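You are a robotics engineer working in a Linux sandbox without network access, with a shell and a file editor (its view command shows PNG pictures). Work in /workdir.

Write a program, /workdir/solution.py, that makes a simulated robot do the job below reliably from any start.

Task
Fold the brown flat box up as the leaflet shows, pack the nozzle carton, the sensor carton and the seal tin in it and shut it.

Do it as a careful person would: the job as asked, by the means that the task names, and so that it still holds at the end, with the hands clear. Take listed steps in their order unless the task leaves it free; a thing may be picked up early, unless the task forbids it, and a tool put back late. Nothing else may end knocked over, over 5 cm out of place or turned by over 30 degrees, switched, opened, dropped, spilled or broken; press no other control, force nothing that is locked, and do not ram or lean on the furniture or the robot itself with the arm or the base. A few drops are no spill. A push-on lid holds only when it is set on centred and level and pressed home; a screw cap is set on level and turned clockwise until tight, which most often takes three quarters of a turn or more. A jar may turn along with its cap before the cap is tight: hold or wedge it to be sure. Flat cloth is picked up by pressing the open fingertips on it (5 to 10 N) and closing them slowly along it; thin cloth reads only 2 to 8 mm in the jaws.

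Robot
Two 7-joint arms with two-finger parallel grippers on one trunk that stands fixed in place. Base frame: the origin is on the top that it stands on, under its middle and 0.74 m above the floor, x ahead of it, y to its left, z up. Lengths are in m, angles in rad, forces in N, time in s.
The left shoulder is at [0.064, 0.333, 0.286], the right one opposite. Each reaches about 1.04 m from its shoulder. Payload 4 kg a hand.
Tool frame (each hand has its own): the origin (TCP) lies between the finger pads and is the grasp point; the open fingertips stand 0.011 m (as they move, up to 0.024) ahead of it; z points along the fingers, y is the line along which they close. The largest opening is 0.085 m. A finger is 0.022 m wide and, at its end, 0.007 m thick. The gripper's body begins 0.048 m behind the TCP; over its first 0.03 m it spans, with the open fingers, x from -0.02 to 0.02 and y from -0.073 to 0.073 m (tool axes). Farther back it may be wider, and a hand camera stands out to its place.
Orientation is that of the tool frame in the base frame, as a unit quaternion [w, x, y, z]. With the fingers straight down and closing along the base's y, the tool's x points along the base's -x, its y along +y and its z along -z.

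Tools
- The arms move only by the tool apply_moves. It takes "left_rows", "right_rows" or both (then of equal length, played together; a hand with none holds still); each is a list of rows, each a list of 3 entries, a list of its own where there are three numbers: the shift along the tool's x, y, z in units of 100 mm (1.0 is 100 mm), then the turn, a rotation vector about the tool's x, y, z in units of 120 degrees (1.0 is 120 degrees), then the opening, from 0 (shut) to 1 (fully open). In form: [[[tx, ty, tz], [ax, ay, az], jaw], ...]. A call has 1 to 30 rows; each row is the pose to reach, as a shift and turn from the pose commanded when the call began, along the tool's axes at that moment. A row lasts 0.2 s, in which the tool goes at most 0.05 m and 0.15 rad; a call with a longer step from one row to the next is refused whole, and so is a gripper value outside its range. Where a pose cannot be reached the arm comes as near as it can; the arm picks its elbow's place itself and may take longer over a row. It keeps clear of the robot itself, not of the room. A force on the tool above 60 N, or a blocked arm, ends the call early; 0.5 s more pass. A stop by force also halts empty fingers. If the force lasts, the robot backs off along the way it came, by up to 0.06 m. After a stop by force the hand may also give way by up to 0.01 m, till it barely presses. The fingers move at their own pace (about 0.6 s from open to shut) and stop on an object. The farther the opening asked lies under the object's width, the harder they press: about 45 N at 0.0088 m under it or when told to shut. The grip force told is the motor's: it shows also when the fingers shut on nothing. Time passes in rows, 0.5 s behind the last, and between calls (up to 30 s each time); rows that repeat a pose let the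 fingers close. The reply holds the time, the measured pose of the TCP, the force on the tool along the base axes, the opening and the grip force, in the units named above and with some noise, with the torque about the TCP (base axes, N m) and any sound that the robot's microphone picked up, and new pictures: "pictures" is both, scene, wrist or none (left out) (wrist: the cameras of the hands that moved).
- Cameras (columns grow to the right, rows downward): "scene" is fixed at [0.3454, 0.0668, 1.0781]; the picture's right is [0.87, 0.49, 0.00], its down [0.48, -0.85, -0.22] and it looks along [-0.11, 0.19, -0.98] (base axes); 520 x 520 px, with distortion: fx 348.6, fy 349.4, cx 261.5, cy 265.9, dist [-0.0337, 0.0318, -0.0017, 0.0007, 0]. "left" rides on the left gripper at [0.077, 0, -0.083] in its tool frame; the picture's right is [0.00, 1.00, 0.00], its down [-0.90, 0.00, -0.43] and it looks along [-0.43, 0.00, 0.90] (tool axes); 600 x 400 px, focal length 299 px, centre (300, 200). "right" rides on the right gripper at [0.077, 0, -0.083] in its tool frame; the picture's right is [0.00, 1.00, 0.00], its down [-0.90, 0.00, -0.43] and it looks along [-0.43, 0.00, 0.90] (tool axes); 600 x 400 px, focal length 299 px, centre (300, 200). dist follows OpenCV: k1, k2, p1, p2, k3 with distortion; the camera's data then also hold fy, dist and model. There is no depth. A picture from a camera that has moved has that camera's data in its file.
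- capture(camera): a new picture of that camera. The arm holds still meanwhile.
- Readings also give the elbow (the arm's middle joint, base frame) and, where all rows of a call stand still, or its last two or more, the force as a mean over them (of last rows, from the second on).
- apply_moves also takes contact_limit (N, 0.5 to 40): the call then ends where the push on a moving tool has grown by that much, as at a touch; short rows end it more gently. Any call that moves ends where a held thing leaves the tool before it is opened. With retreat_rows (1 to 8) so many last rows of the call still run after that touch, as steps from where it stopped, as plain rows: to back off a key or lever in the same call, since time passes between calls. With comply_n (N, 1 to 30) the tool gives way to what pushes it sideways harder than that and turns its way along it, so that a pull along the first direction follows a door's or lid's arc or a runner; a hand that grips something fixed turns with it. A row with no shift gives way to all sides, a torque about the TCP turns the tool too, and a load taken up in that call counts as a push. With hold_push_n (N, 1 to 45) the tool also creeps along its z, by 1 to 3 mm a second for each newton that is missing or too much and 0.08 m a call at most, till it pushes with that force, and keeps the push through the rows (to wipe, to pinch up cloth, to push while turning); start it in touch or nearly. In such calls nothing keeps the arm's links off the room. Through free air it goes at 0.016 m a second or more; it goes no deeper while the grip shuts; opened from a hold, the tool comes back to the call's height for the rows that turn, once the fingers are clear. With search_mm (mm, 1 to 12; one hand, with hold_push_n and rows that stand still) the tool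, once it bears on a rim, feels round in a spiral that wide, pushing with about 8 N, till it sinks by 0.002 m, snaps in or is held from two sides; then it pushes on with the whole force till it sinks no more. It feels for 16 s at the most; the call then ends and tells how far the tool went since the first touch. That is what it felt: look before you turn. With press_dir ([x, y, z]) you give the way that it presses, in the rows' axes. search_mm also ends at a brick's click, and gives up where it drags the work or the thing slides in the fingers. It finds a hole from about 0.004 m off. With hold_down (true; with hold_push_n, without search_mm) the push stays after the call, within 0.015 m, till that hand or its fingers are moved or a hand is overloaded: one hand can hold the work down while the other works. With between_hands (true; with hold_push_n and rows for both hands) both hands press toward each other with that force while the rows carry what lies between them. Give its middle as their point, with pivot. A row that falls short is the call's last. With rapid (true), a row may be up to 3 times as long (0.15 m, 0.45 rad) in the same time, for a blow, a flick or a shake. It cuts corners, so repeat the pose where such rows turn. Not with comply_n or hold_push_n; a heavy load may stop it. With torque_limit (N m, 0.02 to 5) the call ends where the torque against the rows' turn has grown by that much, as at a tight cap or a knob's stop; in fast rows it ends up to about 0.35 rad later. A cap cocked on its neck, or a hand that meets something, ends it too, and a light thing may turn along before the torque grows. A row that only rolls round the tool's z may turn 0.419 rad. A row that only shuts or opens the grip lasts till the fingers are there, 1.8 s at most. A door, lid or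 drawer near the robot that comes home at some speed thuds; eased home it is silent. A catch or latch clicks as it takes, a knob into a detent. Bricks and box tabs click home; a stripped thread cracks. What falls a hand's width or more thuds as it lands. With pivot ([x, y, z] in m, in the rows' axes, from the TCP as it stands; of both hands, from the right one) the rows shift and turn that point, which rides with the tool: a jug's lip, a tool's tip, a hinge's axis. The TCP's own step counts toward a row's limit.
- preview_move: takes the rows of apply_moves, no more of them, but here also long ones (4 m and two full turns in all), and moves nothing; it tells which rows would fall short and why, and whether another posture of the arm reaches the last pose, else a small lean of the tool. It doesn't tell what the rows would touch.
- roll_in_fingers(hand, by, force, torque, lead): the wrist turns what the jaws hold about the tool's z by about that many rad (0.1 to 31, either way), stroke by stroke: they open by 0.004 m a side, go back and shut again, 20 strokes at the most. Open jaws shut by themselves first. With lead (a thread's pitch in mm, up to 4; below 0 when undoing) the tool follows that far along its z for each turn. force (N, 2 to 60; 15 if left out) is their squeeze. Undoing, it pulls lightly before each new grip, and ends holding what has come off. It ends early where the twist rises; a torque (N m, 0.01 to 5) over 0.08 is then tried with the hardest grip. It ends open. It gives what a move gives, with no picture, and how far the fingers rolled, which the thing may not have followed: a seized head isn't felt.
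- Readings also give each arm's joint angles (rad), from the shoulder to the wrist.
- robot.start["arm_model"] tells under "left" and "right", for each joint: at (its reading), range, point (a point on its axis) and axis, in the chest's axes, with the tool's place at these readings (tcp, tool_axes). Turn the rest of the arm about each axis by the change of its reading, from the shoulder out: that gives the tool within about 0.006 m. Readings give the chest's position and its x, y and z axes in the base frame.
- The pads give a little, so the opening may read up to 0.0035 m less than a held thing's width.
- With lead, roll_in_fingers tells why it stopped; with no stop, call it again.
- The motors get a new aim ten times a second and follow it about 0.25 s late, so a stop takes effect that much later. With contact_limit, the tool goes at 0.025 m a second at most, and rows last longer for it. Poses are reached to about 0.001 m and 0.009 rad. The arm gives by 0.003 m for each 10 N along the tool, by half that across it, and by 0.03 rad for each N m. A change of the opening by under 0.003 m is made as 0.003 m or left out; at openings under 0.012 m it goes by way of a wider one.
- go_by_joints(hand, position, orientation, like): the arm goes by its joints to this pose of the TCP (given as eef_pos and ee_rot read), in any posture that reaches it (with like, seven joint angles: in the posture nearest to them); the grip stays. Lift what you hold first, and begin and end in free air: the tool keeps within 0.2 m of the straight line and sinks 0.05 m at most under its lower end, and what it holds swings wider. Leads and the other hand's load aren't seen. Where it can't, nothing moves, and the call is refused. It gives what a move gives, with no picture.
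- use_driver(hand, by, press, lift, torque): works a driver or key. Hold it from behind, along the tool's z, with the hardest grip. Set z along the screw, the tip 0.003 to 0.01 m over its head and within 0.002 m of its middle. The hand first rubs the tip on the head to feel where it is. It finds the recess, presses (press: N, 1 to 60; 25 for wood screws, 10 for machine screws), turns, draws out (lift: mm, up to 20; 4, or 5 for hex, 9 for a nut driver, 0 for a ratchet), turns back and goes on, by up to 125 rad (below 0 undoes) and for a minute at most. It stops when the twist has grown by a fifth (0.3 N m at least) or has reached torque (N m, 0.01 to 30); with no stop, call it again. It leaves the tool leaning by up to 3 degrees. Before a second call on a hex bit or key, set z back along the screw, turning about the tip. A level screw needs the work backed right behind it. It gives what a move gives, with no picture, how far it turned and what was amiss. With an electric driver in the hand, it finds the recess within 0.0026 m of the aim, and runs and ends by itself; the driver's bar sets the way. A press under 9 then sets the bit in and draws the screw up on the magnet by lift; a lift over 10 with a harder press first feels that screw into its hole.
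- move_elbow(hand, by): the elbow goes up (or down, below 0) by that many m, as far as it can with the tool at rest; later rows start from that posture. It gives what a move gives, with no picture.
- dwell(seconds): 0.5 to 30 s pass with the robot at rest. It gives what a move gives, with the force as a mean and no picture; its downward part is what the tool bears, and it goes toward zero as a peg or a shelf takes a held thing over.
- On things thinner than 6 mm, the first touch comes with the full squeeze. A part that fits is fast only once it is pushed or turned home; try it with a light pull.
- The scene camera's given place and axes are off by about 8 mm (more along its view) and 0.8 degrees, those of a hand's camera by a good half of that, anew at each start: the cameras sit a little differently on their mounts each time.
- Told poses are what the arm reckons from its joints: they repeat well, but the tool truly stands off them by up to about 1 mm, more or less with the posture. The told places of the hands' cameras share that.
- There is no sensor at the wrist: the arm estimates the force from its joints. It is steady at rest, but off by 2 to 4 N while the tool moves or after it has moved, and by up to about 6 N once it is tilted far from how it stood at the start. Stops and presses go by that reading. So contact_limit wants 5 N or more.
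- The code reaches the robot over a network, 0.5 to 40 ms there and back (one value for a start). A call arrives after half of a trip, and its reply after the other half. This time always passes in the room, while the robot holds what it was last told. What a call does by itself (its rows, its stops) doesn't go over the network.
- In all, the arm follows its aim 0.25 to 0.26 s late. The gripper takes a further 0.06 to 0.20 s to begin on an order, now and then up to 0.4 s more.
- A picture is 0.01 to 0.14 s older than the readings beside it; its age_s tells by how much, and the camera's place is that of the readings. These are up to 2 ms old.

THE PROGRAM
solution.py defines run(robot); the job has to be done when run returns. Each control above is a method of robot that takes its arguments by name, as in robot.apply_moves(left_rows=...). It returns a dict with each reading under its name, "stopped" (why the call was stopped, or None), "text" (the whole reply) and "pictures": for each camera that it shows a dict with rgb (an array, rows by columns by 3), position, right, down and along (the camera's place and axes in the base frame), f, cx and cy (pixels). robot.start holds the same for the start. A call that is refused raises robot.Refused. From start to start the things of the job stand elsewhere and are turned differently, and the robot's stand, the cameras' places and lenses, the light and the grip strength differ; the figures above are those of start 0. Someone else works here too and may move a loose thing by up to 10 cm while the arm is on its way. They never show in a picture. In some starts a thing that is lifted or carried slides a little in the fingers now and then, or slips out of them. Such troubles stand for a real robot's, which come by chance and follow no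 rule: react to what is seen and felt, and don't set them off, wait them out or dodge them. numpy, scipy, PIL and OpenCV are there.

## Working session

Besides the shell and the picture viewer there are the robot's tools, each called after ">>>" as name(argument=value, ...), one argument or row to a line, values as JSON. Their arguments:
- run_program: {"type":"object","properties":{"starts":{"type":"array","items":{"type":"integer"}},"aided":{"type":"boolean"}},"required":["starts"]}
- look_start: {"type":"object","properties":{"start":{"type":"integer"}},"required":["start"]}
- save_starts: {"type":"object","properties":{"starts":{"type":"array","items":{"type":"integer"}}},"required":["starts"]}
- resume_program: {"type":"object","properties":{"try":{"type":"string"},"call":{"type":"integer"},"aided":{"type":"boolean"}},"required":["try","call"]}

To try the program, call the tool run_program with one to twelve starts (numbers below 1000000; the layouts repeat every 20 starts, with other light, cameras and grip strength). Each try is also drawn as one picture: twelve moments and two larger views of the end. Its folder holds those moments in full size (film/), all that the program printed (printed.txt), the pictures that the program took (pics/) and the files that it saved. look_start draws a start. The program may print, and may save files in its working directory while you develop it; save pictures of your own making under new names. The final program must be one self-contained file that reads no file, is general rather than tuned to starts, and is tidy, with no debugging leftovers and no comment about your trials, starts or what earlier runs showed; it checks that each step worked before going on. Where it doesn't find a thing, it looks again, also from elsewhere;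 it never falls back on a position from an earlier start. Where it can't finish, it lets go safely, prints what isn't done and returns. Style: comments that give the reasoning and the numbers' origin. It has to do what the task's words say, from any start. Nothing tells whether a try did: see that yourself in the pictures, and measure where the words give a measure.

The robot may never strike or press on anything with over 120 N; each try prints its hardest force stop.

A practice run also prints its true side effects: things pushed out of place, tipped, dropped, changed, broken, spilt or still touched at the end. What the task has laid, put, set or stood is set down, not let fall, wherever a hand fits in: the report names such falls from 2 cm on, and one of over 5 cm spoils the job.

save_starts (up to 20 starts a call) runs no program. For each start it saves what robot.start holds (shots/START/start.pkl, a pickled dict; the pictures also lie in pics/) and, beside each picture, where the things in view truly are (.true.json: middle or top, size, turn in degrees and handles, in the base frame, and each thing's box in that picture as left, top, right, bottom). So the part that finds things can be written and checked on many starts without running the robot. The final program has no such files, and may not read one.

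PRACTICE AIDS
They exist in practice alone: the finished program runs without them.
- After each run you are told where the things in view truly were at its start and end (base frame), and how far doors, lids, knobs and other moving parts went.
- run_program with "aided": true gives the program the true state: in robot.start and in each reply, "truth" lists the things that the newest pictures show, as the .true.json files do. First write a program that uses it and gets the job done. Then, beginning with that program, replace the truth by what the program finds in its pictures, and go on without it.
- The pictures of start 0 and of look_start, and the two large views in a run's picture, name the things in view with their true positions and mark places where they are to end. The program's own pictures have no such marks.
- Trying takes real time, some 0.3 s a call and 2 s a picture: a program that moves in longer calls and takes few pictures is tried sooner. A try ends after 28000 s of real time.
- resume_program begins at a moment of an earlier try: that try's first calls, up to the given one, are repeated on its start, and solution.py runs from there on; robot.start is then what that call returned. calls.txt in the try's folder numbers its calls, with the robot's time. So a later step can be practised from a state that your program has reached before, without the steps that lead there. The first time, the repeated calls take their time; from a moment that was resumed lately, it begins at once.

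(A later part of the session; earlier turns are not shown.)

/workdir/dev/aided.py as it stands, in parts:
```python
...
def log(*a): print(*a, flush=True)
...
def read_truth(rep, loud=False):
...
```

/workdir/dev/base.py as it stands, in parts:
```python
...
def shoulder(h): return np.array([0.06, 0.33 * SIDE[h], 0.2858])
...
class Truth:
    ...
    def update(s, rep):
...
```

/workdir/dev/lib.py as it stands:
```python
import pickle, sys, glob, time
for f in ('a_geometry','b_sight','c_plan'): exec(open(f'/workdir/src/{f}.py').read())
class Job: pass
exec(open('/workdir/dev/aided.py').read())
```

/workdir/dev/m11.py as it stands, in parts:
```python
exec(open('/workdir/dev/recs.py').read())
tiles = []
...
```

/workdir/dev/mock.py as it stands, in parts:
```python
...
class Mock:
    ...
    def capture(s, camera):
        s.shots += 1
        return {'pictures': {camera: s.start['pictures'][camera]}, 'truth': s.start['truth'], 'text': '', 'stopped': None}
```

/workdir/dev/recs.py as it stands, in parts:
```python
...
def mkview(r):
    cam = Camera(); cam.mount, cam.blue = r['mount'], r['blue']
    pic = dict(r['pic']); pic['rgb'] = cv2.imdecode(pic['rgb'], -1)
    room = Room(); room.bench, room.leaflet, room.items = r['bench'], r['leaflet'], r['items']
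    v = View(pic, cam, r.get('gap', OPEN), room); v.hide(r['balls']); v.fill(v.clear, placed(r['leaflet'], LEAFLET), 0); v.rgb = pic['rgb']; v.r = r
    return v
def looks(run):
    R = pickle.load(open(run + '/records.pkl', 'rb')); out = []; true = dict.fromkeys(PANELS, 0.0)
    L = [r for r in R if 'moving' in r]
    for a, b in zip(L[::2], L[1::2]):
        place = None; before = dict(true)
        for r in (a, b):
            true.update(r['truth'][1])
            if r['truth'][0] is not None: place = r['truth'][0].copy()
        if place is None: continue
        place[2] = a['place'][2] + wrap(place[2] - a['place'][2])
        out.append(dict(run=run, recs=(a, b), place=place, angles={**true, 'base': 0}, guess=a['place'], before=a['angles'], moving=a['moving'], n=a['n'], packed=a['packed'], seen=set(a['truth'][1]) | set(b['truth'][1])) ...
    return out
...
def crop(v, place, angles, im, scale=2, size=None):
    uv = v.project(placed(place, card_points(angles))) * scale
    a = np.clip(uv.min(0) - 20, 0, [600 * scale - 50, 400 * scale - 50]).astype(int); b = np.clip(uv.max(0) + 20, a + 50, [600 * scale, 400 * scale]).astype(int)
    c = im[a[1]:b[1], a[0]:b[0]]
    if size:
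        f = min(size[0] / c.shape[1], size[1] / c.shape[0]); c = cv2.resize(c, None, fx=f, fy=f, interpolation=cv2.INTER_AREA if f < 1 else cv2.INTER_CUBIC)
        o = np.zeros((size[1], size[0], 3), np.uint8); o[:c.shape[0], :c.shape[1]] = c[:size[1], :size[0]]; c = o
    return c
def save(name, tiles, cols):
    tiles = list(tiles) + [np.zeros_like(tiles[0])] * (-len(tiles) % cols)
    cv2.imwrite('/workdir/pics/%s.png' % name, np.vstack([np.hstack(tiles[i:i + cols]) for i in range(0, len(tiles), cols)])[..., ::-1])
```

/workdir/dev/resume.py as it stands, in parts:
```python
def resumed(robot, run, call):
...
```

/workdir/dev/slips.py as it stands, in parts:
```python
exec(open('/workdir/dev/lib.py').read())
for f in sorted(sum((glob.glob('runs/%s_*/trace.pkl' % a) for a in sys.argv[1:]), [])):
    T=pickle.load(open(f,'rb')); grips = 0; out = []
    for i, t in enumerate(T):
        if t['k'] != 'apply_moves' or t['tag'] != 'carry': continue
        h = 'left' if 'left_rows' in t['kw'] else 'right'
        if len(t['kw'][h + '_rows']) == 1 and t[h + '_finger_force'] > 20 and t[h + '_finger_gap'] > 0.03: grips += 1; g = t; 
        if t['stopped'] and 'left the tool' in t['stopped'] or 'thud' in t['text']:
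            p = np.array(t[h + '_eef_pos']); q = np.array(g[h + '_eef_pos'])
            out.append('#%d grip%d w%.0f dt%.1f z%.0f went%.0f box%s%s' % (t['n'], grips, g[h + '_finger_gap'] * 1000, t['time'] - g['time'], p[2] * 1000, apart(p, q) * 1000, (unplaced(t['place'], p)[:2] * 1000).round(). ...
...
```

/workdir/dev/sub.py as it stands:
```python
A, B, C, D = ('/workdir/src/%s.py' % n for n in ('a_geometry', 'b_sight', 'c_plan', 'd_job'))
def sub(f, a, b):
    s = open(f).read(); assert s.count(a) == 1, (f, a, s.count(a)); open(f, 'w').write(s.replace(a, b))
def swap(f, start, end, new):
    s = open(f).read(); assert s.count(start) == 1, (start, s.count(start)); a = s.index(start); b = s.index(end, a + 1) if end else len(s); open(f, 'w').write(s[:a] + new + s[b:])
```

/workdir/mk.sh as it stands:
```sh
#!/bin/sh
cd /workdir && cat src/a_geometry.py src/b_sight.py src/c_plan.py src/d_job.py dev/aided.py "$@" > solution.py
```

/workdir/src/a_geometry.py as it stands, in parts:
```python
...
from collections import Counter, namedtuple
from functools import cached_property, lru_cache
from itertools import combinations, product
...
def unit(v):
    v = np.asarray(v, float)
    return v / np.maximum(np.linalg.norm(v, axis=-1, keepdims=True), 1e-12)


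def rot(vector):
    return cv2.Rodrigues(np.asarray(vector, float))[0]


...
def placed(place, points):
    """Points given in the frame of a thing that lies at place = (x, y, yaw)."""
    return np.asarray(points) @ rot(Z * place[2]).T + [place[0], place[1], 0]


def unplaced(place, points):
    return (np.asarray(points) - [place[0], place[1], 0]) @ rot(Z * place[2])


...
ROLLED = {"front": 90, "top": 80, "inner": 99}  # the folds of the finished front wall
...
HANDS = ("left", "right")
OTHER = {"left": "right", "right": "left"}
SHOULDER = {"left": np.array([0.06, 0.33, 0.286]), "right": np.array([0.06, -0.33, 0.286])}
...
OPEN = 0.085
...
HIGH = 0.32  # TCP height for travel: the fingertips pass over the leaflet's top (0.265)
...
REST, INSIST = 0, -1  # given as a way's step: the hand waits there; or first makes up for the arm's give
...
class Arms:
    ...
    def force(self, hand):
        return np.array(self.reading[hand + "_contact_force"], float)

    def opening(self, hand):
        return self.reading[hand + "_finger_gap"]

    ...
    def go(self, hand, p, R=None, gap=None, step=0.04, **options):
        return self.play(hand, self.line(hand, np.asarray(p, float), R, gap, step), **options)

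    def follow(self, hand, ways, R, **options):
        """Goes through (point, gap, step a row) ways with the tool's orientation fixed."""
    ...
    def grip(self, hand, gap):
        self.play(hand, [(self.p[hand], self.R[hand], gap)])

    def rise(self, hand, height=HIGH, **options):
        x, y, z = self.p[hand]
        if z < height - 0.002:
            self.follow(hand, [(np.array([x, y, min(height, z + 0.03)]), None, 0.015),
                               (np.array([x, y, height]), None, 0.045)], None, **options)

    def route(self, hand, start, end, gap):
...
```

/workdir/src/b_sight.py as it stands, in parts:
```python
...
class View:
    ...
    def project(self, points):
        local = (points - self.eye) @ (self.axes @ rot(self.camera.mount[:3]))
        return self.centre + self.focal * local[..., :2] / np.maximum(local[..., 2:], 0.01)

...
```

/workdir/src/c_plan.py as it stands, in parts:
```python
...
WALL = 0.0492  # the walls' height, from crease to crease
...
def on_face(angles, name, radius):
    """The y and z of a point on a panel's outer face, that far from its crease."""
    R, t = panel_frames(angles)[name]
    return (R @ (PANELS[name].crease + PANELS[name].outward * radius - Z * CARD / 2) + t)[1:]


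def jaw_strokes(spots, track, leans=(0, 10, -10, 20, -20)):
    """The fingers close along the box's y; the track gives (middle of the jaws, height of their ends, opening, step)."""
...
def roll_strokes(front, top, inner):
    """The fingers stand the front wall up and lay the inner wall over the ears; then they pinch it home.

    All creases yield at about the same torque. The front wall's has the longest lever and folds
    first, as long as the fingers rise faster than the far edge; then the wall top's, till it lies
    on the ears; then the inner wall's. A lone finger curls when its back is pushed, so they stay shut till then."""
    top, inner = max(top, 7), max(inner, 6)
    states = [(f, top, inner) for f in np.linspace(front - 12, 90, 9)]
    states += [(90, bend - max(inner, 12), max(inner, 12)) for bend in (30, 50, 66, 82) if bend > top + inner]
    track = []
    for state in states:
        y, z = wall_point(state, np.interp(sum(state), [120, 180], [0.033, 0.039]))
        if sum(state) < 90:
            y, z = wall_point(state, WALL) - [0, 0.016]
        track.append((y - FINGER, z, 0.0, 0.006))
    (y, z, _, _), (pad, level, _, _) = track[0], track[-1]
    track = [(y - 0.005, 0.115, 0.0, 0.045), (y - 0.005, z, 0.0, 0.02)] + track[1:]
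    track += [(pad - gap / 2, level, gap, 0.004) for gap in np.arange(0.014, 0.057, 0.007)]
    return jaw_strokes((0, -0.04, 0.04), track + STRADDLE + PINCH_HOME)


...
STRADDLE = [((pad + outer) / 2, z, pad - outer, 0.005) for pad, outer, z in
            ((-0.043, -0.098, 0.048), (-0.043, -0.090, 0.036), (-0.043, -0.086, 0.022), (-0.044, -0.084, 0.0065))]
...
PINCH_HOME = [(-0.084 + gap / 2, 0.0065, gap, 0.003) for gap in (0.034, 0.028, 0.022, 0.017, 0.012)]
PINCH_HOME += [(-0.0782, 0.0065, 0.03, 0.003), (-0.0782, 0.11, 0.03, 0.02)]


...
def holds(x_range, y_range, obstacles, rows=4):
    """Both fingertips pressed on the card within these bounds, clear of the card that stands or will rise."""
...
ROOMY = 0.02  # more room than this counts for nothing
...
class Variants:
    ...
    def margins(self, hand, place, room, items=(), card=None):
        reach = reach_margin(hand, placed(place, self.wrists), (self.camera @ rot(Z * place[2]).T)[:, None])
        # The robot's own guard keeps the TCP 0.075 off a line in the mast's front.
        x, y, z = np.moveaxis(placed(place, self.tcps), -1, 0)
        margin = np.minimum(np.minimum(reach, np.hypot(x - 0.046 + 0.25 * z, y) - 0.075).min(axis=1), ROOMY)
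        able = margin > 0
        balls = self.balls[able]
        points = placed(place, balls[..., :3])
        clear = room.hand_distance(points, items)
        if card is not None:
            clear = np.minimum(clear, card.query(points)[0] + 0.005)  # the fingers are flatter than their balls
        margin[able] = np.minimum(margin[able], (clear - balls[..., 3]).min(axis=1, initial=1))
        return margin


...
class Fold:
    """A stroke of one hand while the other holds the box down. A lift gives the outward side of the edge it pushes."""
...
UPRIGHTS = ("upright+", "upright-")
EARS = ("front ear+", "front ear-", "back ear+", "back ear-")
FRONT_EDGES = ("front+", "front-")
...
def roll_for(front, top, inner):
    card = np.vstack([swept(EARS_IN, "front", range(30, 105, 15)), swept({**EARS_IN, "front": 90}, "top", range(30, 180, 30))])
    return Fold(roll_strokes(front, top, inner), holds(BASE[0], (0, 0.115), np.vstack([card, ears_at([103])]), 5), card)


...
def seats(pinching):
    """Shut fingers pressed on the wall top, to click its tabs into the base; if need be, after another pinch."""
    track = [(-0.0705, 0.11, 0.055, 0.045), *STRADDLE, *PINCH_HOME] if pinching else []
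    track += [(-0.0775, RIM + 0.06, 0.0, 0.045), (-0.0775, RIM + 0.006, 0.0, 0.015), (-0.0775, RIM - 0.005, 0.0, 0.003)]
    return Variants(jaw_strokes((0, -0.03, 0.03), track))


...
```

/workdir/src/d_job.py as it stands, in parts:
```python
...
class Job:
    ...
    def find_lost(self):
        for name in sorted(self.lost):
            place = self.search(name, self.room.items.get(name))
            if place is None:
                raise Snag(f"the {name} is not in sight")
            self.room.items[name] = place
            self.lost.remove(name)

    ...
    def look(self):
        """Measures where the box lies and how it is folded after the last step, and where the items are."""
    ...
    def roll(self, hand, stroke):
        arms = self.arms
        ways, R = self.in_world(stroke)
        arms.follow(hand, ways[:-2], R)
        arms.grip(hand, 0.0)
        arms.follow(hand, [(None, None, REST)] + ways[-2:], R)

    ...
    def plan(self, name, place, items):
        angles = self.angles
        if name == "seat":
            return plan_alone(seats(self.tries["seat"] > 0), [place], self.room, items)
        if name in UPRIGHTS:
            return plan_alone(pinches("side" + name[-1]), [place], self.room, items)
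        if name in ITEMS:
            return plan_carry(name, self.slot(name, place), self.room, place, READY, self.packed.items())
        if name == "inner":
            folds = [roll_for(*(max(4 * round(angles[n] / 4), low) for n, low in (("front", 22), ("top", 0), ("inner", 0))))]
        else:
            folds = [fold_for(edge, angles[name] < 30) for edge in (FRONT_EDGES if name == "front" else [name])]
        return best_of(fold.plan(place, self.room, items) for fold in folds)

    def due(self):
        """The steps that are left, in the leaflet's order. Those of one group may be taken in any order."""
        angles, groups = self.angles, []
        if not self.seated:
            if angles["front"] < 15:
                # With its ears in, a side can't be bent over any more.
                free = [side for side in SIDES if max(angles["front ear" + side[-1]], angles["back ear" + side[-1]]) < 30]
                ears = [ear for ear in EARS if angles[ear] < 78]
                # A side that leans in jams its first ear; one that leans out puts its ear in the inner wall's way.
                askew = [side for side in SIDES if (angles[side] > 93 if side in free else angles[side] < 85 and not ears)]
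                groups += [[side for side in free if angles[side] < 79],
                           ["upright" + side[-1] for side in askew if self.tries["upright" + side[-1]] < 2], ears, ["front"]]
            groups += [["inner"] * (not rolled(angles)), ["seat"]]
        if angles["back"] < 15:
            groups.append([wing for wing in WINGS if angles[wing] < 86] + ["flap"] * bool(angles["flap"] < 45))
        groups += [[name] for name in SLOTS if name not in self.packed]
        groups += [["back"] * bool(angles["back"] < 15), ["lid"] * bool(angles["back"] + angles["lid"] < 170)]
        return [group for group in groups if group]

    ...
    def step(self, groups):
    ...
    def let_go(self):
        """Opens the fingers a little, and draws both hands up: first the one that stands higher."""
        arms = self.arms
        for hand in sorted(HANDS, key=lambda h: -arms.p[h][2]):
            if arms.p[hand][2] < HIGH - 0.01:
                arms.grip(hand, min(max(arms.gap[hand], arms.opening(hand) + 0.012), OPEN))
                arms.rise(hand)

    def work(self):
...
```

View /workdir/pics/m12.png

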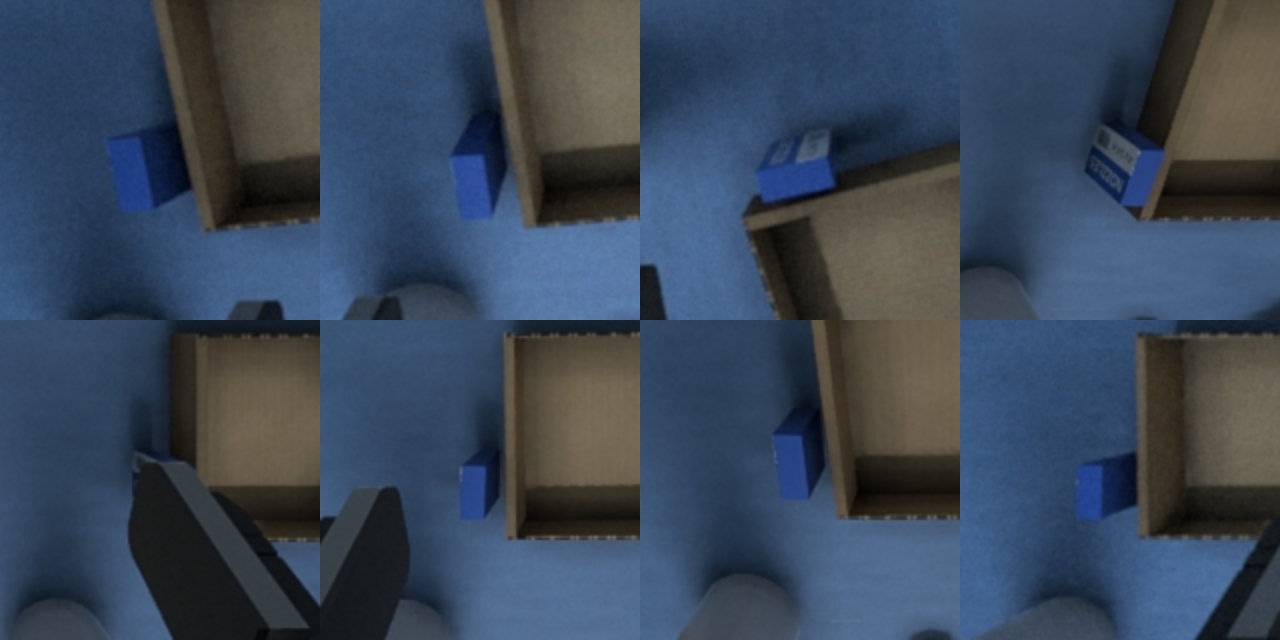

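```bash
cd /workdir; cut -c1-220 runs/070_start39/printed.txt | head -40; cat > /tmp/e.py <<'EOF'
exec(open('/workdir/dev/recs.py').read())
for run in sorted(glob.glob('runs/070_*')):
    T=pickle.load(open(run + '/trace.pkl','rb')); R = pickle.load(open(run + '/records.pkl', 'rb'))
    I = [t for t in T if t['tag'] == 'inner']
    if not I: continue
    n0 = I[0]['n']; true = {}
    for r in R:
        if r['n'] <= n0: true.update(r['truth'][1]); est = r['angles']
    c = [r for r in R if r['n'] > n0 and r['tag'] == 'confirm'][1]; est = c['angles']; true.update(c['truth'][1]); h = c['hand']
    t = [t for t in T if t['n'] == c['n'] + 1][0]; Rb = rot(-Z * t['place'][2]) @ t['cmd'][1][h]
    print(run[-2:], c['n'], h[0], 'spot%.0f lean%.0f' % (unplaced(t['place'], t['cmd'][0][h])[0] * 1000, np.degrees(np.arcsin(Rb[0, 2]))), ' '.join('%s=%.0f/%.0f' % (k.replace('front ', 'f').replace('back ', 'b'), true[k], est[k]) for k in ('front', 'top', 'inner', 'side+', 'side-', 'front ear+', 'front ear-')), (t['place'] * [100, 100, 57.3]).round())
EOF
python /tmp/e.py
```

```text
survey t=76 [139. 144. 190.] ['nozzle carton', 'sensor carton', 'seal tin']
#94 slide[245 -200 190] 
#111 slide[245 -200 188] 
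#134 slide[245 -225 187] 
#155 slide[215 -150 184] moved[7 8 -4]
#187 side+(l5) s+=83 fe+=-43 be+=-43 
#202 slide[245 -225 194] s+=90 
#243 side-(r9) s-=83 fe-=-42 be-=-42 moved[-7 -5 0]
#268 bear-(r18) s-=87 be-=93 
#292 fear-(l16) fe-=94 
#318 fear+(l16) fe+=95 
#335 slide[230 -100 215] 
#358 bear+(r7) be+=95 
#377 front(l7) front=23 
#403 inner(l20) front=52 top=51 inner=64 fe+=90 fe-=89 SEEN inner=48 top=63
#433 inner(l20) front=15 SEEN inner=48 top=64
#457 inner(l20) top=40 inner=51 
#480 inner(l20) top=52 inner=64 SEEN inner=99 top=21
#500 slide[260 -175 180] SEEN inner=99 top=21
#529 front(l1) CONFIRM[3 -2] SEEN inner=99 top=21
#544 slide[155 -125 180] SEEN inner=99 top=21
#572 front(l-0) CONFIRM[2 -3] SEEN inner=99 top=21
#588 slide[245 -100 187] SEEN inner=99 top=21
#613 front(l-1) SEEN inner=99 top=21
#630 slide[230 -75 194] SEEN inner=99 top=21
#658 front(l-1) CONFIRM[4 -2] SEEN inner=99 top=21
#674 slide[230 -125 194] SEEN inner=99 top=21
#703 front(l-2) CONFIRM[4 -2] SEEN inner=99 top=21
#721 slide[275 -150 187] SEEN inner=99 top=21
GAVE UP 6 tries at the front failed [['front'], ['inner'], ['seat'], ['wing+', 'wing-', 'flap'], ['nozzle carton'], ['sensor carton'], ['seal tin'], ['back'], ['lid']]
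24 353 l spot40 lean0 front=23/25 top=1/0 inner=1/0 side+=92/92 side-=90/90 fear+=94/93 fear-=93/93 [ 18. -12. 188.]
26 270 l spot37 lean0 front=23/24 top=1/0 inner=1/0 side+=90/90 side-=88/89 fear+=94/95 fear-=95/94 [ 21. -13. 188.]
28 356 l spot-44 lean10 front=23/25 top=1/0 inner=1/0 side+=90/92 side-=91/91 fear+=95/93 fear-=96/95 [ 23.   5. 181.]
29 425 l spot41 lean0 front=24/25 top=1/0 inner=1/0 side+=90/91 side-=90/91 fear+=93/94 fear-=93/93 [ 18. -10. 196.]
31 386 r spot47 lean-20 front=26/29 top=1/0 inner=1/0 side+=90/91 side-=92/92 fear+=90/90 fear-=95/97 [ 14.   5. 360.]
34 316 l spot1 lean0 front=23/25 top=1/0 inner=1/0 side+=91/93 side-=90/90 fear+=95/96 fear-=95/94 [ 27.   1. 168.]
37 308 l spot0 lean0 front=22/24 top=-0/0 inner=0/0 side+=91/93 side-=90/90 fear+=96/97 fear-=94/94 [ 27. -13. 202.]
38 359 l spot-1 lean0 front=22/23 top=1/0 inner=1/0 side+=91/92 side-=92/93 fear+=95/95 fear-=93/95 [ 26. -10. 216.]
39 385 l spot2 lean0 front=23/22 top=1/0 inner=1/0 side+=90/92 side-=90/90 fear+=95/95 fear-=93/95 [ 23. -10. 216.]
```

```bash
cd /workdir; cat > /tmp/e.py <<'EOF'
exec(open('/workdir/dev/recs.py').read())
for run, n0 in (('39', 385), ('38', 359), ('37', 308), ('34', 316)):
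    T=pickle.load(open('runs/070_start%s/trace.pkl' % run,'rb'))
    for i, t in enumerate(T):
        if n0 < t['n'] < n0 + 9 and t['k'] in ('apply_moves', 'dwell'):
            h = 'left'; o = 'right'; pl = t['place']; Rb = rot(-Z * pl[2]); m = np.array(t[h + '_eef_pos']); c = T[i + 1]['cmd'][0][h]
            print(re.sub(r'\s+', ' ', '%s %d %s rows%d tcp%s give%s gap%.0f F%s hold%s %s' % (run, t['n'], t['k'][:5], len(t['kw'].get('left_rows', [])), (unplaced(pl, m) * 1000).round(), (Rb @ (m - c) * 1000).round(), t[h + '_finger_gap'] * 1000, (Rb @ t[h + '_contact_force']).round(), (Rb @ t[o + '_contact_force']).round(), (t['stopped'] or '')[:40])))
R = pickle.load(open('runs/070_start39/records.pkl', 'rb')); tiles = []
for r in R:
    if 395 < r['n'] < 481 and r['tag'] == 'look':
        v = mkview(r); tiles.append(crop(v, r['place'], {**r['angles'], 'lid': 0}, cv2.resize(v.rgb, None, fx=2, fy=2), size=(450, 330)))
        u = np.clip(v.project(placed(r['place'], np.array([0, -0.06, 0.03]))).astype(int), [110, 90], [490, 310]); tiles[-1] = cv2.resize(v.rgb[u[1] - 90:u[1] + 90, u[0] - 110:u[0] + 110], None, fx=2, fy=2)
save('m12', tiles[:8], 4)
EOF
python /tmp/e.py
```

```text
39 386 apply rows30 tcp[ -0. -108. 112.] give[-0. -1. 0.] gap0 F[ 1. -2. 2.] hold[ 1. 1. 29.] 
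39 387 apply rows30 tcp[ 1. -67. 60.] give[ 1. -0. 2.] gap48 F[ 1. -1. 6.] hold[ 1. 1. 29.] 
39 388 apply rows15 tcp[ 0. -78. 30.] give[ 0. -0. -0.] gap14 F[ 1. -2. 0.] hold[ 2. 1. 29.] 
39 389 apply rows1 tcp[ 0. -80. 30.] give[ 0. -2. -1.] gap9 F[ 1. -4. 2.] hold[ 1. 1. 28.] 
39 390 dwell rows0 tcp[ -0. -80. 30.] give[-0. -2. -1.] gap9 F[ 1. -4. 2.] hold[ 1. 1. 29.] 
39 391 apply rows7 tcp[ -0. -78. 135.] give[-0. -0. 1.] gap30 F[ 1. -0. 1.] hold[ 1. 1. 29.] 
39 392 apply rows6 tcp[ 0. -79. 320.] give[ 0. -1. 1.] gap30 F[ 1. -1. -0.] hold[ 1. 1. 29.] 
39 393 apply rows8 tcp[-289. -190. 321.] give[-0. -0. 1.] gap30 F[ 0. -1. 1.] hold[ 1. 1. 28.] 
38 360 apply rows30 tcp[ -1. -108. 112.] give[-1. -1. 1.] gap0 F[ 1. -1. 0.] hold[ 5. -0. 32.] 
38 361 apply rows30 tcp[ -1. -65. 61.] give[-1. 2. 3.] gap47 F[0. 1. 6.] hold[ 5. -0. 32.] 
38 362 apply rows15 tcp[ -1. -69. 29.] give[0. 0. 0.] gap27 F[-1. 0. -1.] hold[-1. -1. 8.] stopped in row 11 (left hand): the held 
38 363 apply rows0 tcp[ -1. -70. 28.] give[ 0. -0. -1.] gap27 F[-0. 1. -2.] hold[ 4. -0. 38.] 
38 364 apply rows5 tcp[ -1. -76. 30.] give[-1. 2. -1.] gap14 F[-3. 4. -3.] hold[ 4. -0. 39.] 
38 365 apply rows1 tcp[ -1. -78. 30.] give[-1. -0. -1.] gap9 F[-4. 2. -3.] hold[ 4. -0. 39.] 
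38 366 dwell rows0 tcp[ -0. -78. 30.] give[-0. -0. -1.] gap9 F[-3. 3. -3.] hold[ 4. -0. 39.] 
38 367 apply rows7 tcp[ -0. -78. 134.] give[-0. 0. 1.] gap30 F[-1. -0. -1.] hold[ 4. -0. 39.] 
37 309 apply rows30 tcp[ -0. -109. 112.] give[-0. -1. 0.] gap0 F[ 0. -3. 0.] hold[ 4. -2. 28.] 
37 310 apply rows30 tcp[ -1. -65. 62.] give[-1. 1. 4.] gap48 F[-2. -0. 9.] hold[ 4. -2. 28.] 
37 311 apply rows15 tcp[ -0. -64. 39.] give[0. 0. 0.] gap41 F[0. 2. 3.] hold[ 1. -0. 7.] stopped in row 5 (left hand): the held t
37 312 apply rows0 tcp[ -0. -64. 39.] give[0. 0. 0.] gap41 F[-0. 2. 2.] hold[ 4. -2. 32.] 
37 313 apply rows11 tcp[ -0. -75. 31.] give[-0. 3. 0.] gap16 F[-1. 8. -1.] hold[ 4. -2. 32.] 
37 314 apply rows1 tcp[ -0. -78. 30.] give[-0. -0. -1.] gap9 F[-1. 3. -0.] hold[ 4. -3. 32.] 
37 315 dwell rows0 tcp[ -0. -78. 30.] give[-0. -0. -1.] gap9 F[-1. 2. -1.] hold[ 4. -2. 32.] 
37 316 apply rows7 tcp[ 0. -78. 134.] give[0. 0. 0.] gap30 F[-1. 0. -0.] hold[ 4. -2. 32.] 
34 317 apply rows30 tcp[ -1. -108. 112.] give[-1. -0. 0.] gap0 F[ 1. -1. -0.] hold[ 0. 3. 28.] 
34 318 apply rows30 tcp[ -0. -66. 60.] give[-0. 0. 3.] gap48 F[2. 2. 6.] hold[ 0. 3. 28.] 
34 319 apply rows15 tcp[ -0. -76. 30.] give[-0. 2. -0.] gap16 F[1. 5. 0.] hold[ 0. 2. 28.] 
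34 320 apply rows1 tcp[ 0. -79. 30.] give[ 0. -1. -1.] gap9 F[-1. -1. -0.] hold[ 0. 2. 28.] 
34 321 dwell rows0 tcp[ 0. -79. 30.] give[ 0. -1. -1.] gap9 F[-1. -2. -0.] hold[ 0. 2. 28.] 
34 322 apply rows7 tcp[ -0. -79. 134.] give[-0. -0. 0.] gap30 F[-0. 0. -0.] hold[ 0. 2. 28.] 
34 323 apply rows6 tcp[ 0. -79. 320.] give[ 0. -1. -0.] gap30 F[-1. 1. 0.] hold[ 0. 2. 28.] 
34 324 apply rows6 tcp[ -34. -294. 320.] give[ 0. -1. -0.] gap30 F[ 0. -0. -0.] hold[ 0. 2. 28.] 
```

View /workdir/pics/m12.png

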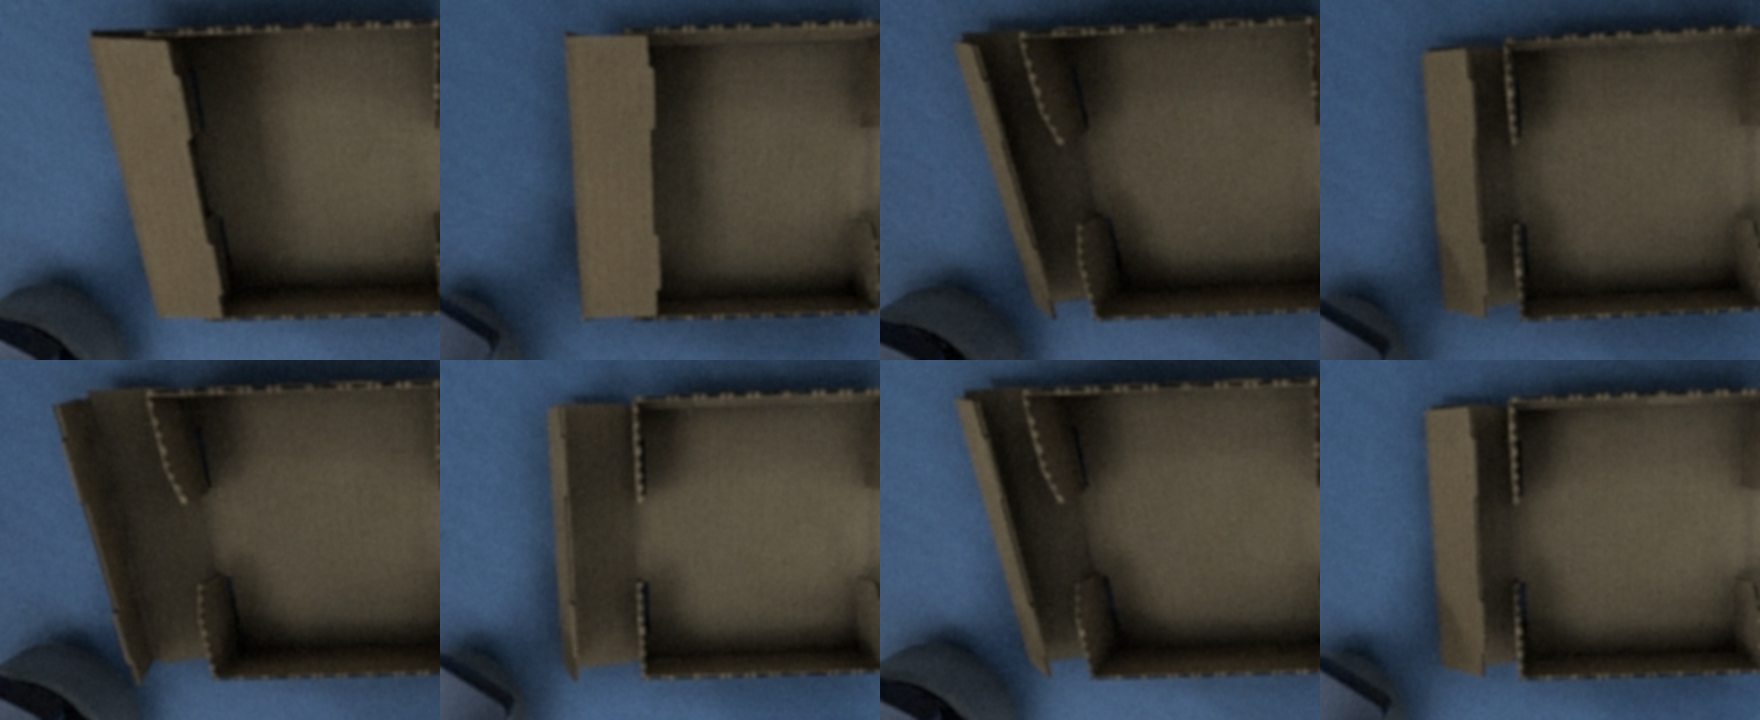

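```bash
cd /workdir; cat > /tmp/e1.py <<'EOF'
exec(open('/workdir/dev/sub.py').read())
sub(C, '''PINCH_HOME += [(-0.0782, 0.0065, 0.03, 0.003), (-0.0782, 0.11, 0.03, 0.02)]
''', '''RELEASE = [(-0.0782, 0.0065, 0.03, 0.003)] * 4 + [(-0.0782, 0.11, 0.03, 0.02)]
''')
sub(C, "track + STRADDLE + PINCH_HOME)\n", '''track + STRADDLE + PINCH_HOME + RELEASE)


def reroll_strokes(front):
    """A wall that has sprung open keeps its inner wall bent over, so the outer pad stands it up from outside."""
    edges = [on_face({"front": fold}, "front", WALL) for fold in np.linspace(front, 90, 7)]
    track = [(y + 0.0375, max(z - 0.008, 0.002), 0.075, 0.006) for y, z in edges]
    (y, z, _, _), (_, level, _, _) = track[0], track[-1]
    track = [(y - 0.015, 0.115, 0.075, 0.045), (y - 0.015, z, 0.075, 0.02)] + track
    track += [(-0.084 + gap / 2, level, gap, 0.004) for gap in (0.068, 0.061, 0.054, 0.047, 0.041, 0.041, 0.041)]
    return jaw_strokes((0, -0.04, 0.04), track + STRADDLE[2:] + PINCH_HOME + RELEASE)
''')
sub(C, "*STRADDLE, *PINCH_HOME] if", "*STRADDLE, *PINCH_HOME, *RELEASE] if")
sub(C, '''    return Fold(roll_strokes(front, top, inner), holds(''', '''    strokes = roll_strokes(max(front, 22), top, inner) if top + inner < 100 else reroll_strokes(front)
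    return Fold(strokes, holds(''')
sub(D, '''[roll_for(*(max(4 * round(angles[n] / 4), low) for n, low in (("front", 22), ("top", 0), ("inner", 0))))]''', '''[roll_for(*(4 * round(angles[panel] / 4) for panel in ROLLED))]''')
sub(D, '''        arms.follow(hand, ways[:-2], R)
        arms.grip(hand, 0.0)
        arms.follow(hand, [(None, None, REST)] + ways[-2:], R)''', '''        arms.follow(hand, ways[:-len(RELEASE)], R)
        arms.grip(hand, 0.0)
        arms.follow(hand, [(None, None, REST)] + ways[-len(RELEASE):], R)''')
sub(D, '''            if angles["front"] < 15:
''', '''            if angles["front"] < 15 and angles["top"] + angles["inner"] < 30:
''')
# guard of the other arm
sub(C, '''        # The robot's own guard keeps the TCP 0.075 off a line in the mast's front.
        x, y, z = np.moveaxis(placed(place, self.tcps), -1, 0)
        margin = np.minimum(np.minimum(reach, np.hypot(x - 0.046 + 0.25 * z, y) - 0.075).min(axis=1), ROOMY)
''', '''        # The robot's own guard keeps the TCP 0.075 off a line in the mast's front, and 0.12 off the other shoulder.
        x, y, z = np.moveaxis(placed(place, self.tcps), -1, 0)
        guarded = np.minimum(np.hypot(x - 0.046 + 0.25 * z, y) - 0.075, np.hypot(x - 0.06, y + SHOULDER[hand][1]) - 0.12)
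        margin = np.minimum(np.minimum(reach, guarded).min(axis=1), ROOMY)
''')
sub(A, '''        x, y, z = self.p[hand]
        if z < height - 0.002:
            self.follow(hand, [(np.array([x, y, min(height, z + 0.03)]), None, 0.015),
                               (np.array([x, y, height]), None, 0.045)], None, **options)
''', '''        """Straight up. Where the wrist then meets the other arm's elbow, the hand steps aside from it."""
        for steps_left in (2, 1, 0):
            x, y, z = self.p[hand]
            try:
                if z < height - 0.002:
                    self.follow(hand, [(np.array([x, y, min(height, z + 0.03)]), None, 0.015),
                                       (np.array([x, y, height]), None, 0.045)], None, **options)
                return
            except OutOfReach:
                if not steps_left or self.p[hand][2] < 0.15 or "other arm" not in self.reading["text"]:
                    raise
                away = unit((self.p[hand] - self.reading[OTHER[hand] + "_elbow"]) * [1, 1, 0])
                self.go(hand, self.p[hand] + 0.04 * away, **options)
''')
sub(D, '''        """Opens the fingers a little, and draws both hands up: first the one that stands higher."""
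        arms = self.arms
        for hand in sorted(HANDS, key=lambda h: -arms.p[h][2]):
            if arms.p[hand][2] < HIGH - 0.01:
                arms.grip(hand, min(max(arms.gap[hand], arms.opening(hand) + 0.012), OPEN))
                arms.rise(hand)
''', '''        """Opens the fingers a little, and draws both hands up: first the one that stands higher, unless it is stuck."""
        arms = self.arms
        low = [hand for hand in sorted(HANDS, key=lambda h: -arms.p[h][2]) if arms.p[hand][2] < HIGH - 0.01]
        for hand in low:
            arms.grip(hand, min(max(arms.gap[hand], arms.opening(hand) + 0.012), OPEN))
            with suppress(OutOfReach):
                arms.rise(hand)
        for hand in low:
            arms.rise(hand)
''')
sub(A, "from functools import", "from contextlib import suppress\nfrom functools import")
EOF
python /tmp/e1.py
cat > dev/x_rel.py <<'EOF'
def run(robot):
    job = resumed(robot, '070_start39', 390); arms = job.arms; r = job.robot
    def tell(tag):
        a = read_truth(r.capture(camera='scene'))[1]
        log(tag, ' '.join('%s=%.0f' % (k, a[k]) for k in ('front', 'top', 'inner', 'side+', 'side-', 'front ear+', 'front ear-') if k in a), arms.opening('left'))
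    tell('pinched')
    p, R = arms.p['left'], arms.R['left']
    for g in (0.014, 0.03):
        arms.grip('left', g); tell('gap %g' % g)
    for dz in (0.02, 0.04, 0.06, 0.1):
        arms.go('left', p + Z * dz, step=0.02); tell('up %g' % dz)
EOF
./mk.sh dev/resume.py dev/x_rel.py
```

```text
(no output)
```

>>> resume_program(
  try="070_start39",
  call=390,
  aided=true,
)

```text
start 39: the program ran to its end; ended at 818 s after 14 calls; force stops 0; side effects: kit box is still touched; kit box back is still touched; picture: runs/071_start39/film.png
truly, at the start (base frame, m): brown flat box middle [0.138, 0.144, 0.002], turned -170.0 degrees; nozzle carton middle [0.234, 0.364, 0.01], turned 148.0 degrees; brown flat box inside top [0.138, 0.142, 0.003], turned -170.0 degrees; sensor carton middle [0.29, -0.267, 0.01], turned -81.0 degrees; leaflet middle [0.435, 0.078, 0.133], turned -77.0 degrees; brown flat box left back ear middle [0.266, 0.06, 0.002], turned to 0.0 degrees (shut 90.0, open 0.0); brown flat box left lid wing middle [0.274, -0.045, 0.002], turned to 0.0 degrees (shut 90.0, open 0.0); brown flat box left side middle [0.247, 0.164, 0.002], turned to 0.0 degrees (shut 90.0, open 0.0); brown flat box back wall middle [0.157, 0.039, 0.002], turned to -0.0 degrees (shut 90.0, open 0.0); brown flat box lid middle [0.175, -0.06, 0.002], turned to 0.0 degrees (shut 90.0, open 0.0); brown flat box left front ear middle [0.228, 0.269, 0.002], turned to -0.0 degrees (shut 90.0, open 0.0); brown flat box lid flap middle [0.192, -0.155, 0.002], turned to 0.0 degrees (shut 90.0, open 0.0)
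truly, at the end (base frame, m): brown flat box middle [0.229, -0.099, 0.001], turned -144.0 degrees; nozzle carton middle [0.234, 0.364, 0.01], turned 148.0 degrees; brown flat box inside top [0.23, -0.101, 0.003], turned -144.0 degrees; sensor carton middle [0.442, 0.42, 0.01], turned 13.0 degrees; brown flat box back wall middle [0.291, -0.185, 0.001], turned to 0.1 degrees (shut 90.0, open 0.0); brown flat box left back ear middle [0.321, -0.127, 0.025], turned to 92.3 degrees (shut 90.0, open 0.0); brown flat box right back ear middle [0.226, -0.195, 0.025], turned to 94.6 degrees (shut 90.0, open 0.0); brown flat box wall top middle [0.182, -0.036, 0.052], turned to 73.8 degrees (shut 90.0, open 0.0); brown flat box inner wall middle [0.184, -0.039, 0.028], turned to 105.0 degrees (shut 90.0, open 0.0); brown flat box front wall middle [0.18, -0.033, 0.026], turned to 89.7 degrees (shut 90.0, open 0.0); brown flat box left side middle [0.298, -0.049, 0.026], turned to 91.2 degrees (shut 90.0, open 0.0); brown flat box lid middle [0.351, -0.267, 0.002], turned to -0.0 degrees (shut 90.0, open 0.0); brown flat box left front ear middle [0.228, -0.003, 0.025], turned to 89.6 degrees (shut 90.0, open 0.0); brown flat box right side middle [0.159, -0.15, 0.026], turned to 91.5 degrees (shut 90.0, open 0.0); brown flat box left lid wing middle [0.434, -0.21, 0.002], turned to 0.4 degrees (shut 90.0, open 0.0); brown flat box right lid wing middle [0.271, -0.329, 0.002], turned to 0.1 degrees (shut 90.0, open 0.0)
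truly, parts that move: brown flat box left back ear turns from 90 (shut) to 0 (open) degrees: 0 at the start, -76.3 to 158.8 on the way, 92.3 at the end; brown flat box left lid wing turns from 90 (shut) to 0 (open) degrees: 0 at the start, 0 to 0.4 on the way, 0.4 at the end; brown flat box left side turns from 90 (shut) to 0 (open) degrees: 0 at the start, 0 to 160.5 on the way, 91.2 at the end; brown flat box back wall turns from 90 (shut) to 0 (open) degrees: -0 at the start, -0.2 to 0.3 on the way, 0.1 at the end; brown flat box lid turns from 90 (shut) to 0 (open) degrees: 0 at the start, -0.2 to 0.2 on the way, -0 at the end; brown flat box left front ear turns from 90 (shut) to 0 (open) degrees: -0 at the start, -76.4 to 160.6 on the way, 89.6 at the end; brown flat box lid flap turns from 90 (shut) to 0 (open) degrees: 0 at the start, 0 to 0 on the way, 0 at the end; brown flat box inner wall turns from 90 (shut) to 0 (open) degrees: 0 at the start, 0 to 109.4 on the way, 105 at the end
pinched front=90 top=71 side+=92 side-=91 front ear-=90 0.0093
gap 0.014 front=90 top=73 side+=92 side-=91 front ear-=90 0.0145
gap 0.03 front=90 top=73 side+=92 side-=91 front ear-=90 0.0304
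up 0.02 front=90 top=73 side+=92 side-=91 front ear-=90 0.0304
up 0.04 front=90 top=74 side+=92 side-=91 front ear-=90 0.0304
up 0.06 front=90 top=74 side+=92 side-=91 front ear-=90 0.0304
up 0.1 front=90 top=74 inner=105 side+=92 side-=91 front ear-=90 0.0304
```

```bash
cd /workdir; cat >> dev/resume.py <<'EOF'
def steps(robot, run, call, count, prepare=None):
    job = resumed(robot, run, call)
    try:
        if prepare: prepare(job)
        for _ in range(count):
            try:
                job.find_lost()
                if job.due(): job.step(job.due())
            except Snag as snag:
                log('SNAG', snag); job.let_go(); job.look()
    finally:
        job.save()
    log('left', job.due())
EOF
echo "def run(robot): steps(robot, '070_start39', 403, 2)" > /tmp/x.py; ./mk.sh dev/resume.py /tmp/x.py
```

```text
(no output)
```

>>> resume_program(
  try="070_start39",
  call=403,
  aided=true,
)

```text
start 39: the program ran to its end; ended at 927 s after 56 calls; force stops 0; side effects: none; picture: runs/072_start39/film.png
truly, at the start (base frame, m): brown flat box middle [0.138, 0.144, 0.002], turned -170.0 degrees; nozzle carton middle [0.234, 0.364, 0.01], turned 148.0 degrees; brown flat box inside top [0.138, 0.142, 0.003], turned -170.0 degrees; sensor carton middle [0.29, -0.267, 0.01], turned -81.0 degrees; leaflet middle [0.435, 0.078, 0.133], turned -77.0 degrees; brown flat box left back ear middle [0.266, 0.06, 0.002], turned to 0.0 degrees (shut 90.0, open 0.0); brown flat box left lid wing middle [0.274, -0.045, 0.002], turned to 0.0 degrees (shut 90.0, open 0.0); brown flat box left side middle [0.247, 0.164, 0.002], turned to 0.0 degrees (shut 90.0, open 0.0); brown flat box back wall middle [0.157, 0.039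, 0.002], turned to -0.0 degrees (shut 90.0, open 0.0); brown flat box lid middle [0.175, -0.06, 0.002], turned to 0.0 degrees (shut 90.0, open 0.0); brown flat box left front ear middle [0.228, 0.269, 0.002], turned to -0.0 degrees (shut 90.0, open 0.0); brown flat box lid flap middle [0.192, -0.155, 0.002], turned to 0.0 degrees (shut 90.0, open 0.0)
truly, at the end (base frame, m): brown flat box middle [0.229, -0.099, 0.002], turned -144.0 degrees; nozzle carton middle [0.234, 0.364, 0.01], turned 148.0 degrees; brown flat box inside top [0.23, -0.101, 0.003], turned -144.0 degrees; sensor carton middle [0.442, 0.42, 0.01], turned 13.0 degrees; brown flat box right back ear middle [0.227, -0.195, 0.025], turned to 94.5 degrees (shut 90.0, open 0.0); brown flat box wall top middle [0.183, -0.036, 0.051], turned to 81.0 degrees (shut 90.0, open 0.0); brown flat box left back ear middle [0.322, -0.127, 0.025], turned to 92.3 degrees (shut 90.0, open 0.0); brown flat box right side middle [0.16, -0.15, 0.026], turned to 91.4 degrees (shut 90.0, open 0.0); brown flat box left side middle [0.298, -0.049, 0.026], turned to 91.2 degrees (shut 90.0, open 0.0); brown flat box inner wall middle [0.185, -0.039, 0.027], turned to 98.0 degrees (shut 90.0, open 0.0); brown flat box back wall middle [0.292, -0.185, 0.002], turned to -0.0 degrees (shut 90.0, open 0.0); brown flat box front wall middle [0.181, -0.033, 0.026], turned to 89.5 degrees (shut 90.0, open 0.0); brown flat box lid middle [0.351, -0.267, 0.002], turned to 0.0 degrees (shut 90.0, open 0.0); brown flat box right lid wing middle [0.272, -0.329, 0.002], turned to 0.1 degrees (shut 90.0, open 0.0); brown flat box left lid wing middle [0.435, -0.21, 0.002], turned to 0.4 degrees (shut 90.0, open 0.0); leaflet middle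 [0.435, 0.078, 0.133], turned -77.0 degrees
truly, parts that move: brown flat box left back ear turns from 90 (shut) to 0 (open) degrees: 0 at the start, 0 to 92.3 on the way, 92.3 at the end; brown flat box left lid wing turns from 90 (shut) to 0 (open) degrees: 0 at the start, 0 to 0.4 on the way, 0.4 at the end; brown flat box left side turns from 90 (shut) to 0 (open) degrees: 0 at the start, 0 to 91.2 on the way, 91.2 at the end; brown flat box back wall turns from 90 (shut) to 0 (open) degrees: -0 at the start, -0 to 0.1 on the way, -0 at the end; brown flat box lid turns from 90 (shut) to 0 (open) degrees: 0 at the start, 0 to 0 on the way, 0 at the end; brown flat box left front ear turns from 90 (shut) to 0 (open) degrees: -0 at the start, -0 to 90.8 on the way, 89.6 at the end; brown flat box lid flap turns from 90 (shut) to 0 (open) degrees: 0 at the start, 0 to 0 on the way, 0 at the end; brown flat box inner wall turns from 90 (shut) to 0 (open) degrees: 109.3 at the start, 64.5 to 110.2 on the way, 98 at the end
#437 inner(l20) front=90 top=74 inner=105 
#459 seat top=81 inner=98 heard: click, click
left [['wing+', 'wing-', 'flap'], ['nozzle carton'], ['sensor carton'], ['seal tin'], ['back'], ['lid']]
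```

```bash
cd /workdir; echo "def run(robot): steps(robot, '070_start39', 433, 2)" > /tmp/x.py; ./mk.sh dev/resume.py /tmp/x.py
```

```text
(no output)
```

>>> resume_program(
  try="070_start39",
  call=433,
  aided=true,
)

```text
start 39: the program ran to its end; ended at 983 s after 52 calls; force stops 0; side effects: none; picture: runs/073_start39/film.png
truly, at the start (base frame, m): brown flat box middle [0.138, 0.144, 0.002], turned -170.0 degrees; nozzle carton middle [0.234, 0.364, 0.01], turned 148.0 degrees; brown flat box inside top [0.138, 0.142, 0.003], turned -170.0 degrees; sensor carton middle [0.29, -0.267, 0.01], turned -81.0 degrees; leaflet middle [0.435, 0.078, 0.133], turned -77.0 degrees; brown flat box left back ear middle [0.266, 0.06, 0.002], turned to 0.0 degrees (shut 90.0, open 0.0); brown flat box left lid wing middle [0.274, -0.045, 0.002], turned to 0.0 degrees (shut 90.0, open 0.0); brown flat box left side middle [0.247, 0.164, 0.002], turned to 0.0 degrees (shut 90.0, open 0.0); brown flat box back wall middle [0.157, 0.039, 0.002], turned to -0.0 degrees (shut 90.0, open 0.0); brown flat box lid middle [0.175, -0.06, 0.002], turned to 0.0 degrees (shut 90.0, open 0.0); brown flat box left front ear middle [0.228, 0.269, 0.002], turned to -0.0 degrees (shut 90.0, open 0.0); brown flat box lid flap middle [0.192, -0.155, 0.002], turned to 0.0 degrees (shut 90.0, open 0.0)
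truly, at the end (base frame, m): brown flat box middle [0.228, -0.099, 0.002], turned -144.0 degrees; nozzle carton middle [0.234, 0.364, 0.01], turned 148.0 degrees; brown flat box inside top [0.229, -0.101, 0.003], turned -144.0 degrees; sensor carton middle [0.442, 0.42, 0.01], turned 13.0 degrees; brown flat box right back ear middle [0.226, -0.195, 0.025], turned to 94.5 degrees (shut 90.0, open 0.0); brown flat box wall top middle [0.182, -0.036, 0.051], turned to 83.5 degrees (shut 90.0, open 0.0); brown flat box left back ear middle [0.321, -0.127, 0.025], turned to 92.3 degrees (shut 90.0, open 0.0); brown flat box right side middle [0.159, -0.15, 0.026], turned to 91.6 degrees (shut 90.0, open 0.0); brown flat box left side middle [0.297, -0.049, 0.026], turned to 91.5 degrees (shut 90.0, open 0.0); brown flat box inner wall middle [0.184, -0.039, 0.027], turned to 95.6 degrees (shut 90.0, open 0.0); brown flat box back wall middle [0.291, -0.185, 0.002], turned to -0.1 degrees (shut 90.0, open 0.0); brown flat box front wall middle [0.18, -0.033, 0.026], turned to 89.5 degrees (shut 90.0, open 0.0); brown flat box lid middle [0.351, -0.267, 0.002], turned to 0.1 degrees (shut 90.0, open 0.0); brown flat box right lid wing middle [0.271, -0.329, 0.002], turned to 0.1 degrees (shut 90.0, open 0.0); brown flat box left lid wing middle [0.434, -0.209, 0.002], turned to 0.4 degrees (shut 90.0, open 0.0); leaflet middle [0.435, 0.078, 0.133], turned -77.0 degrees
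truly, parts that move: brown flat box left back ear turns from 90 (shut) to 0 (open) degrees: 0 at the start, 0 to 92.3 on the way, 92.3 at the end; brown flat box left lid wing turns from 90 (shut) to 0 (open) degrees: 0 at the start, 0 to 0.4 on the way, 0.4 at the end; brown flat box left side turns from 90 (shut) to 0 (open) degrees: 0 at the start, 0 to 91.7 on the way, 91.5 at the end; brown flat box back wall turns from 90 (shut) to 0 (open) degrees: -0 at the start, -0.1 to 0.5 on the way, -0.1 at the end; brown flat box lid turns from 90 (shut) to 0 (open) degrees: 0 at the start, 0 to 0.1 on the way, 0.1 at the end; brown flat box left front ear turns from 90 (shut) to 0 (open) degrees: -0 at the start, -0 to 91.3 on the way, 89.6 at the end; brown flat box lid flap turns from 90 (shut) to 0 (open) degrees: 0 at the start, 0 to 0 on the way, 0 at the end; brown flat box inner wall turns from 90 (shut) to 0 (open) degrees: 64.5 at the start, 64.3 to 110.2 on the way, 95.6 at the end
#463 inner(l20) front=90 top=71 inner=108 fe+=90 fe-=90 SEEN top=80 inner=99
#485 seat top=84 inner=96 heard: click, click
left [['wing+', 'wing-', 'flap'], ['nozzle carton'], ['sensor carton'], ['seal tin'], ['back'], ['lid']]
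```

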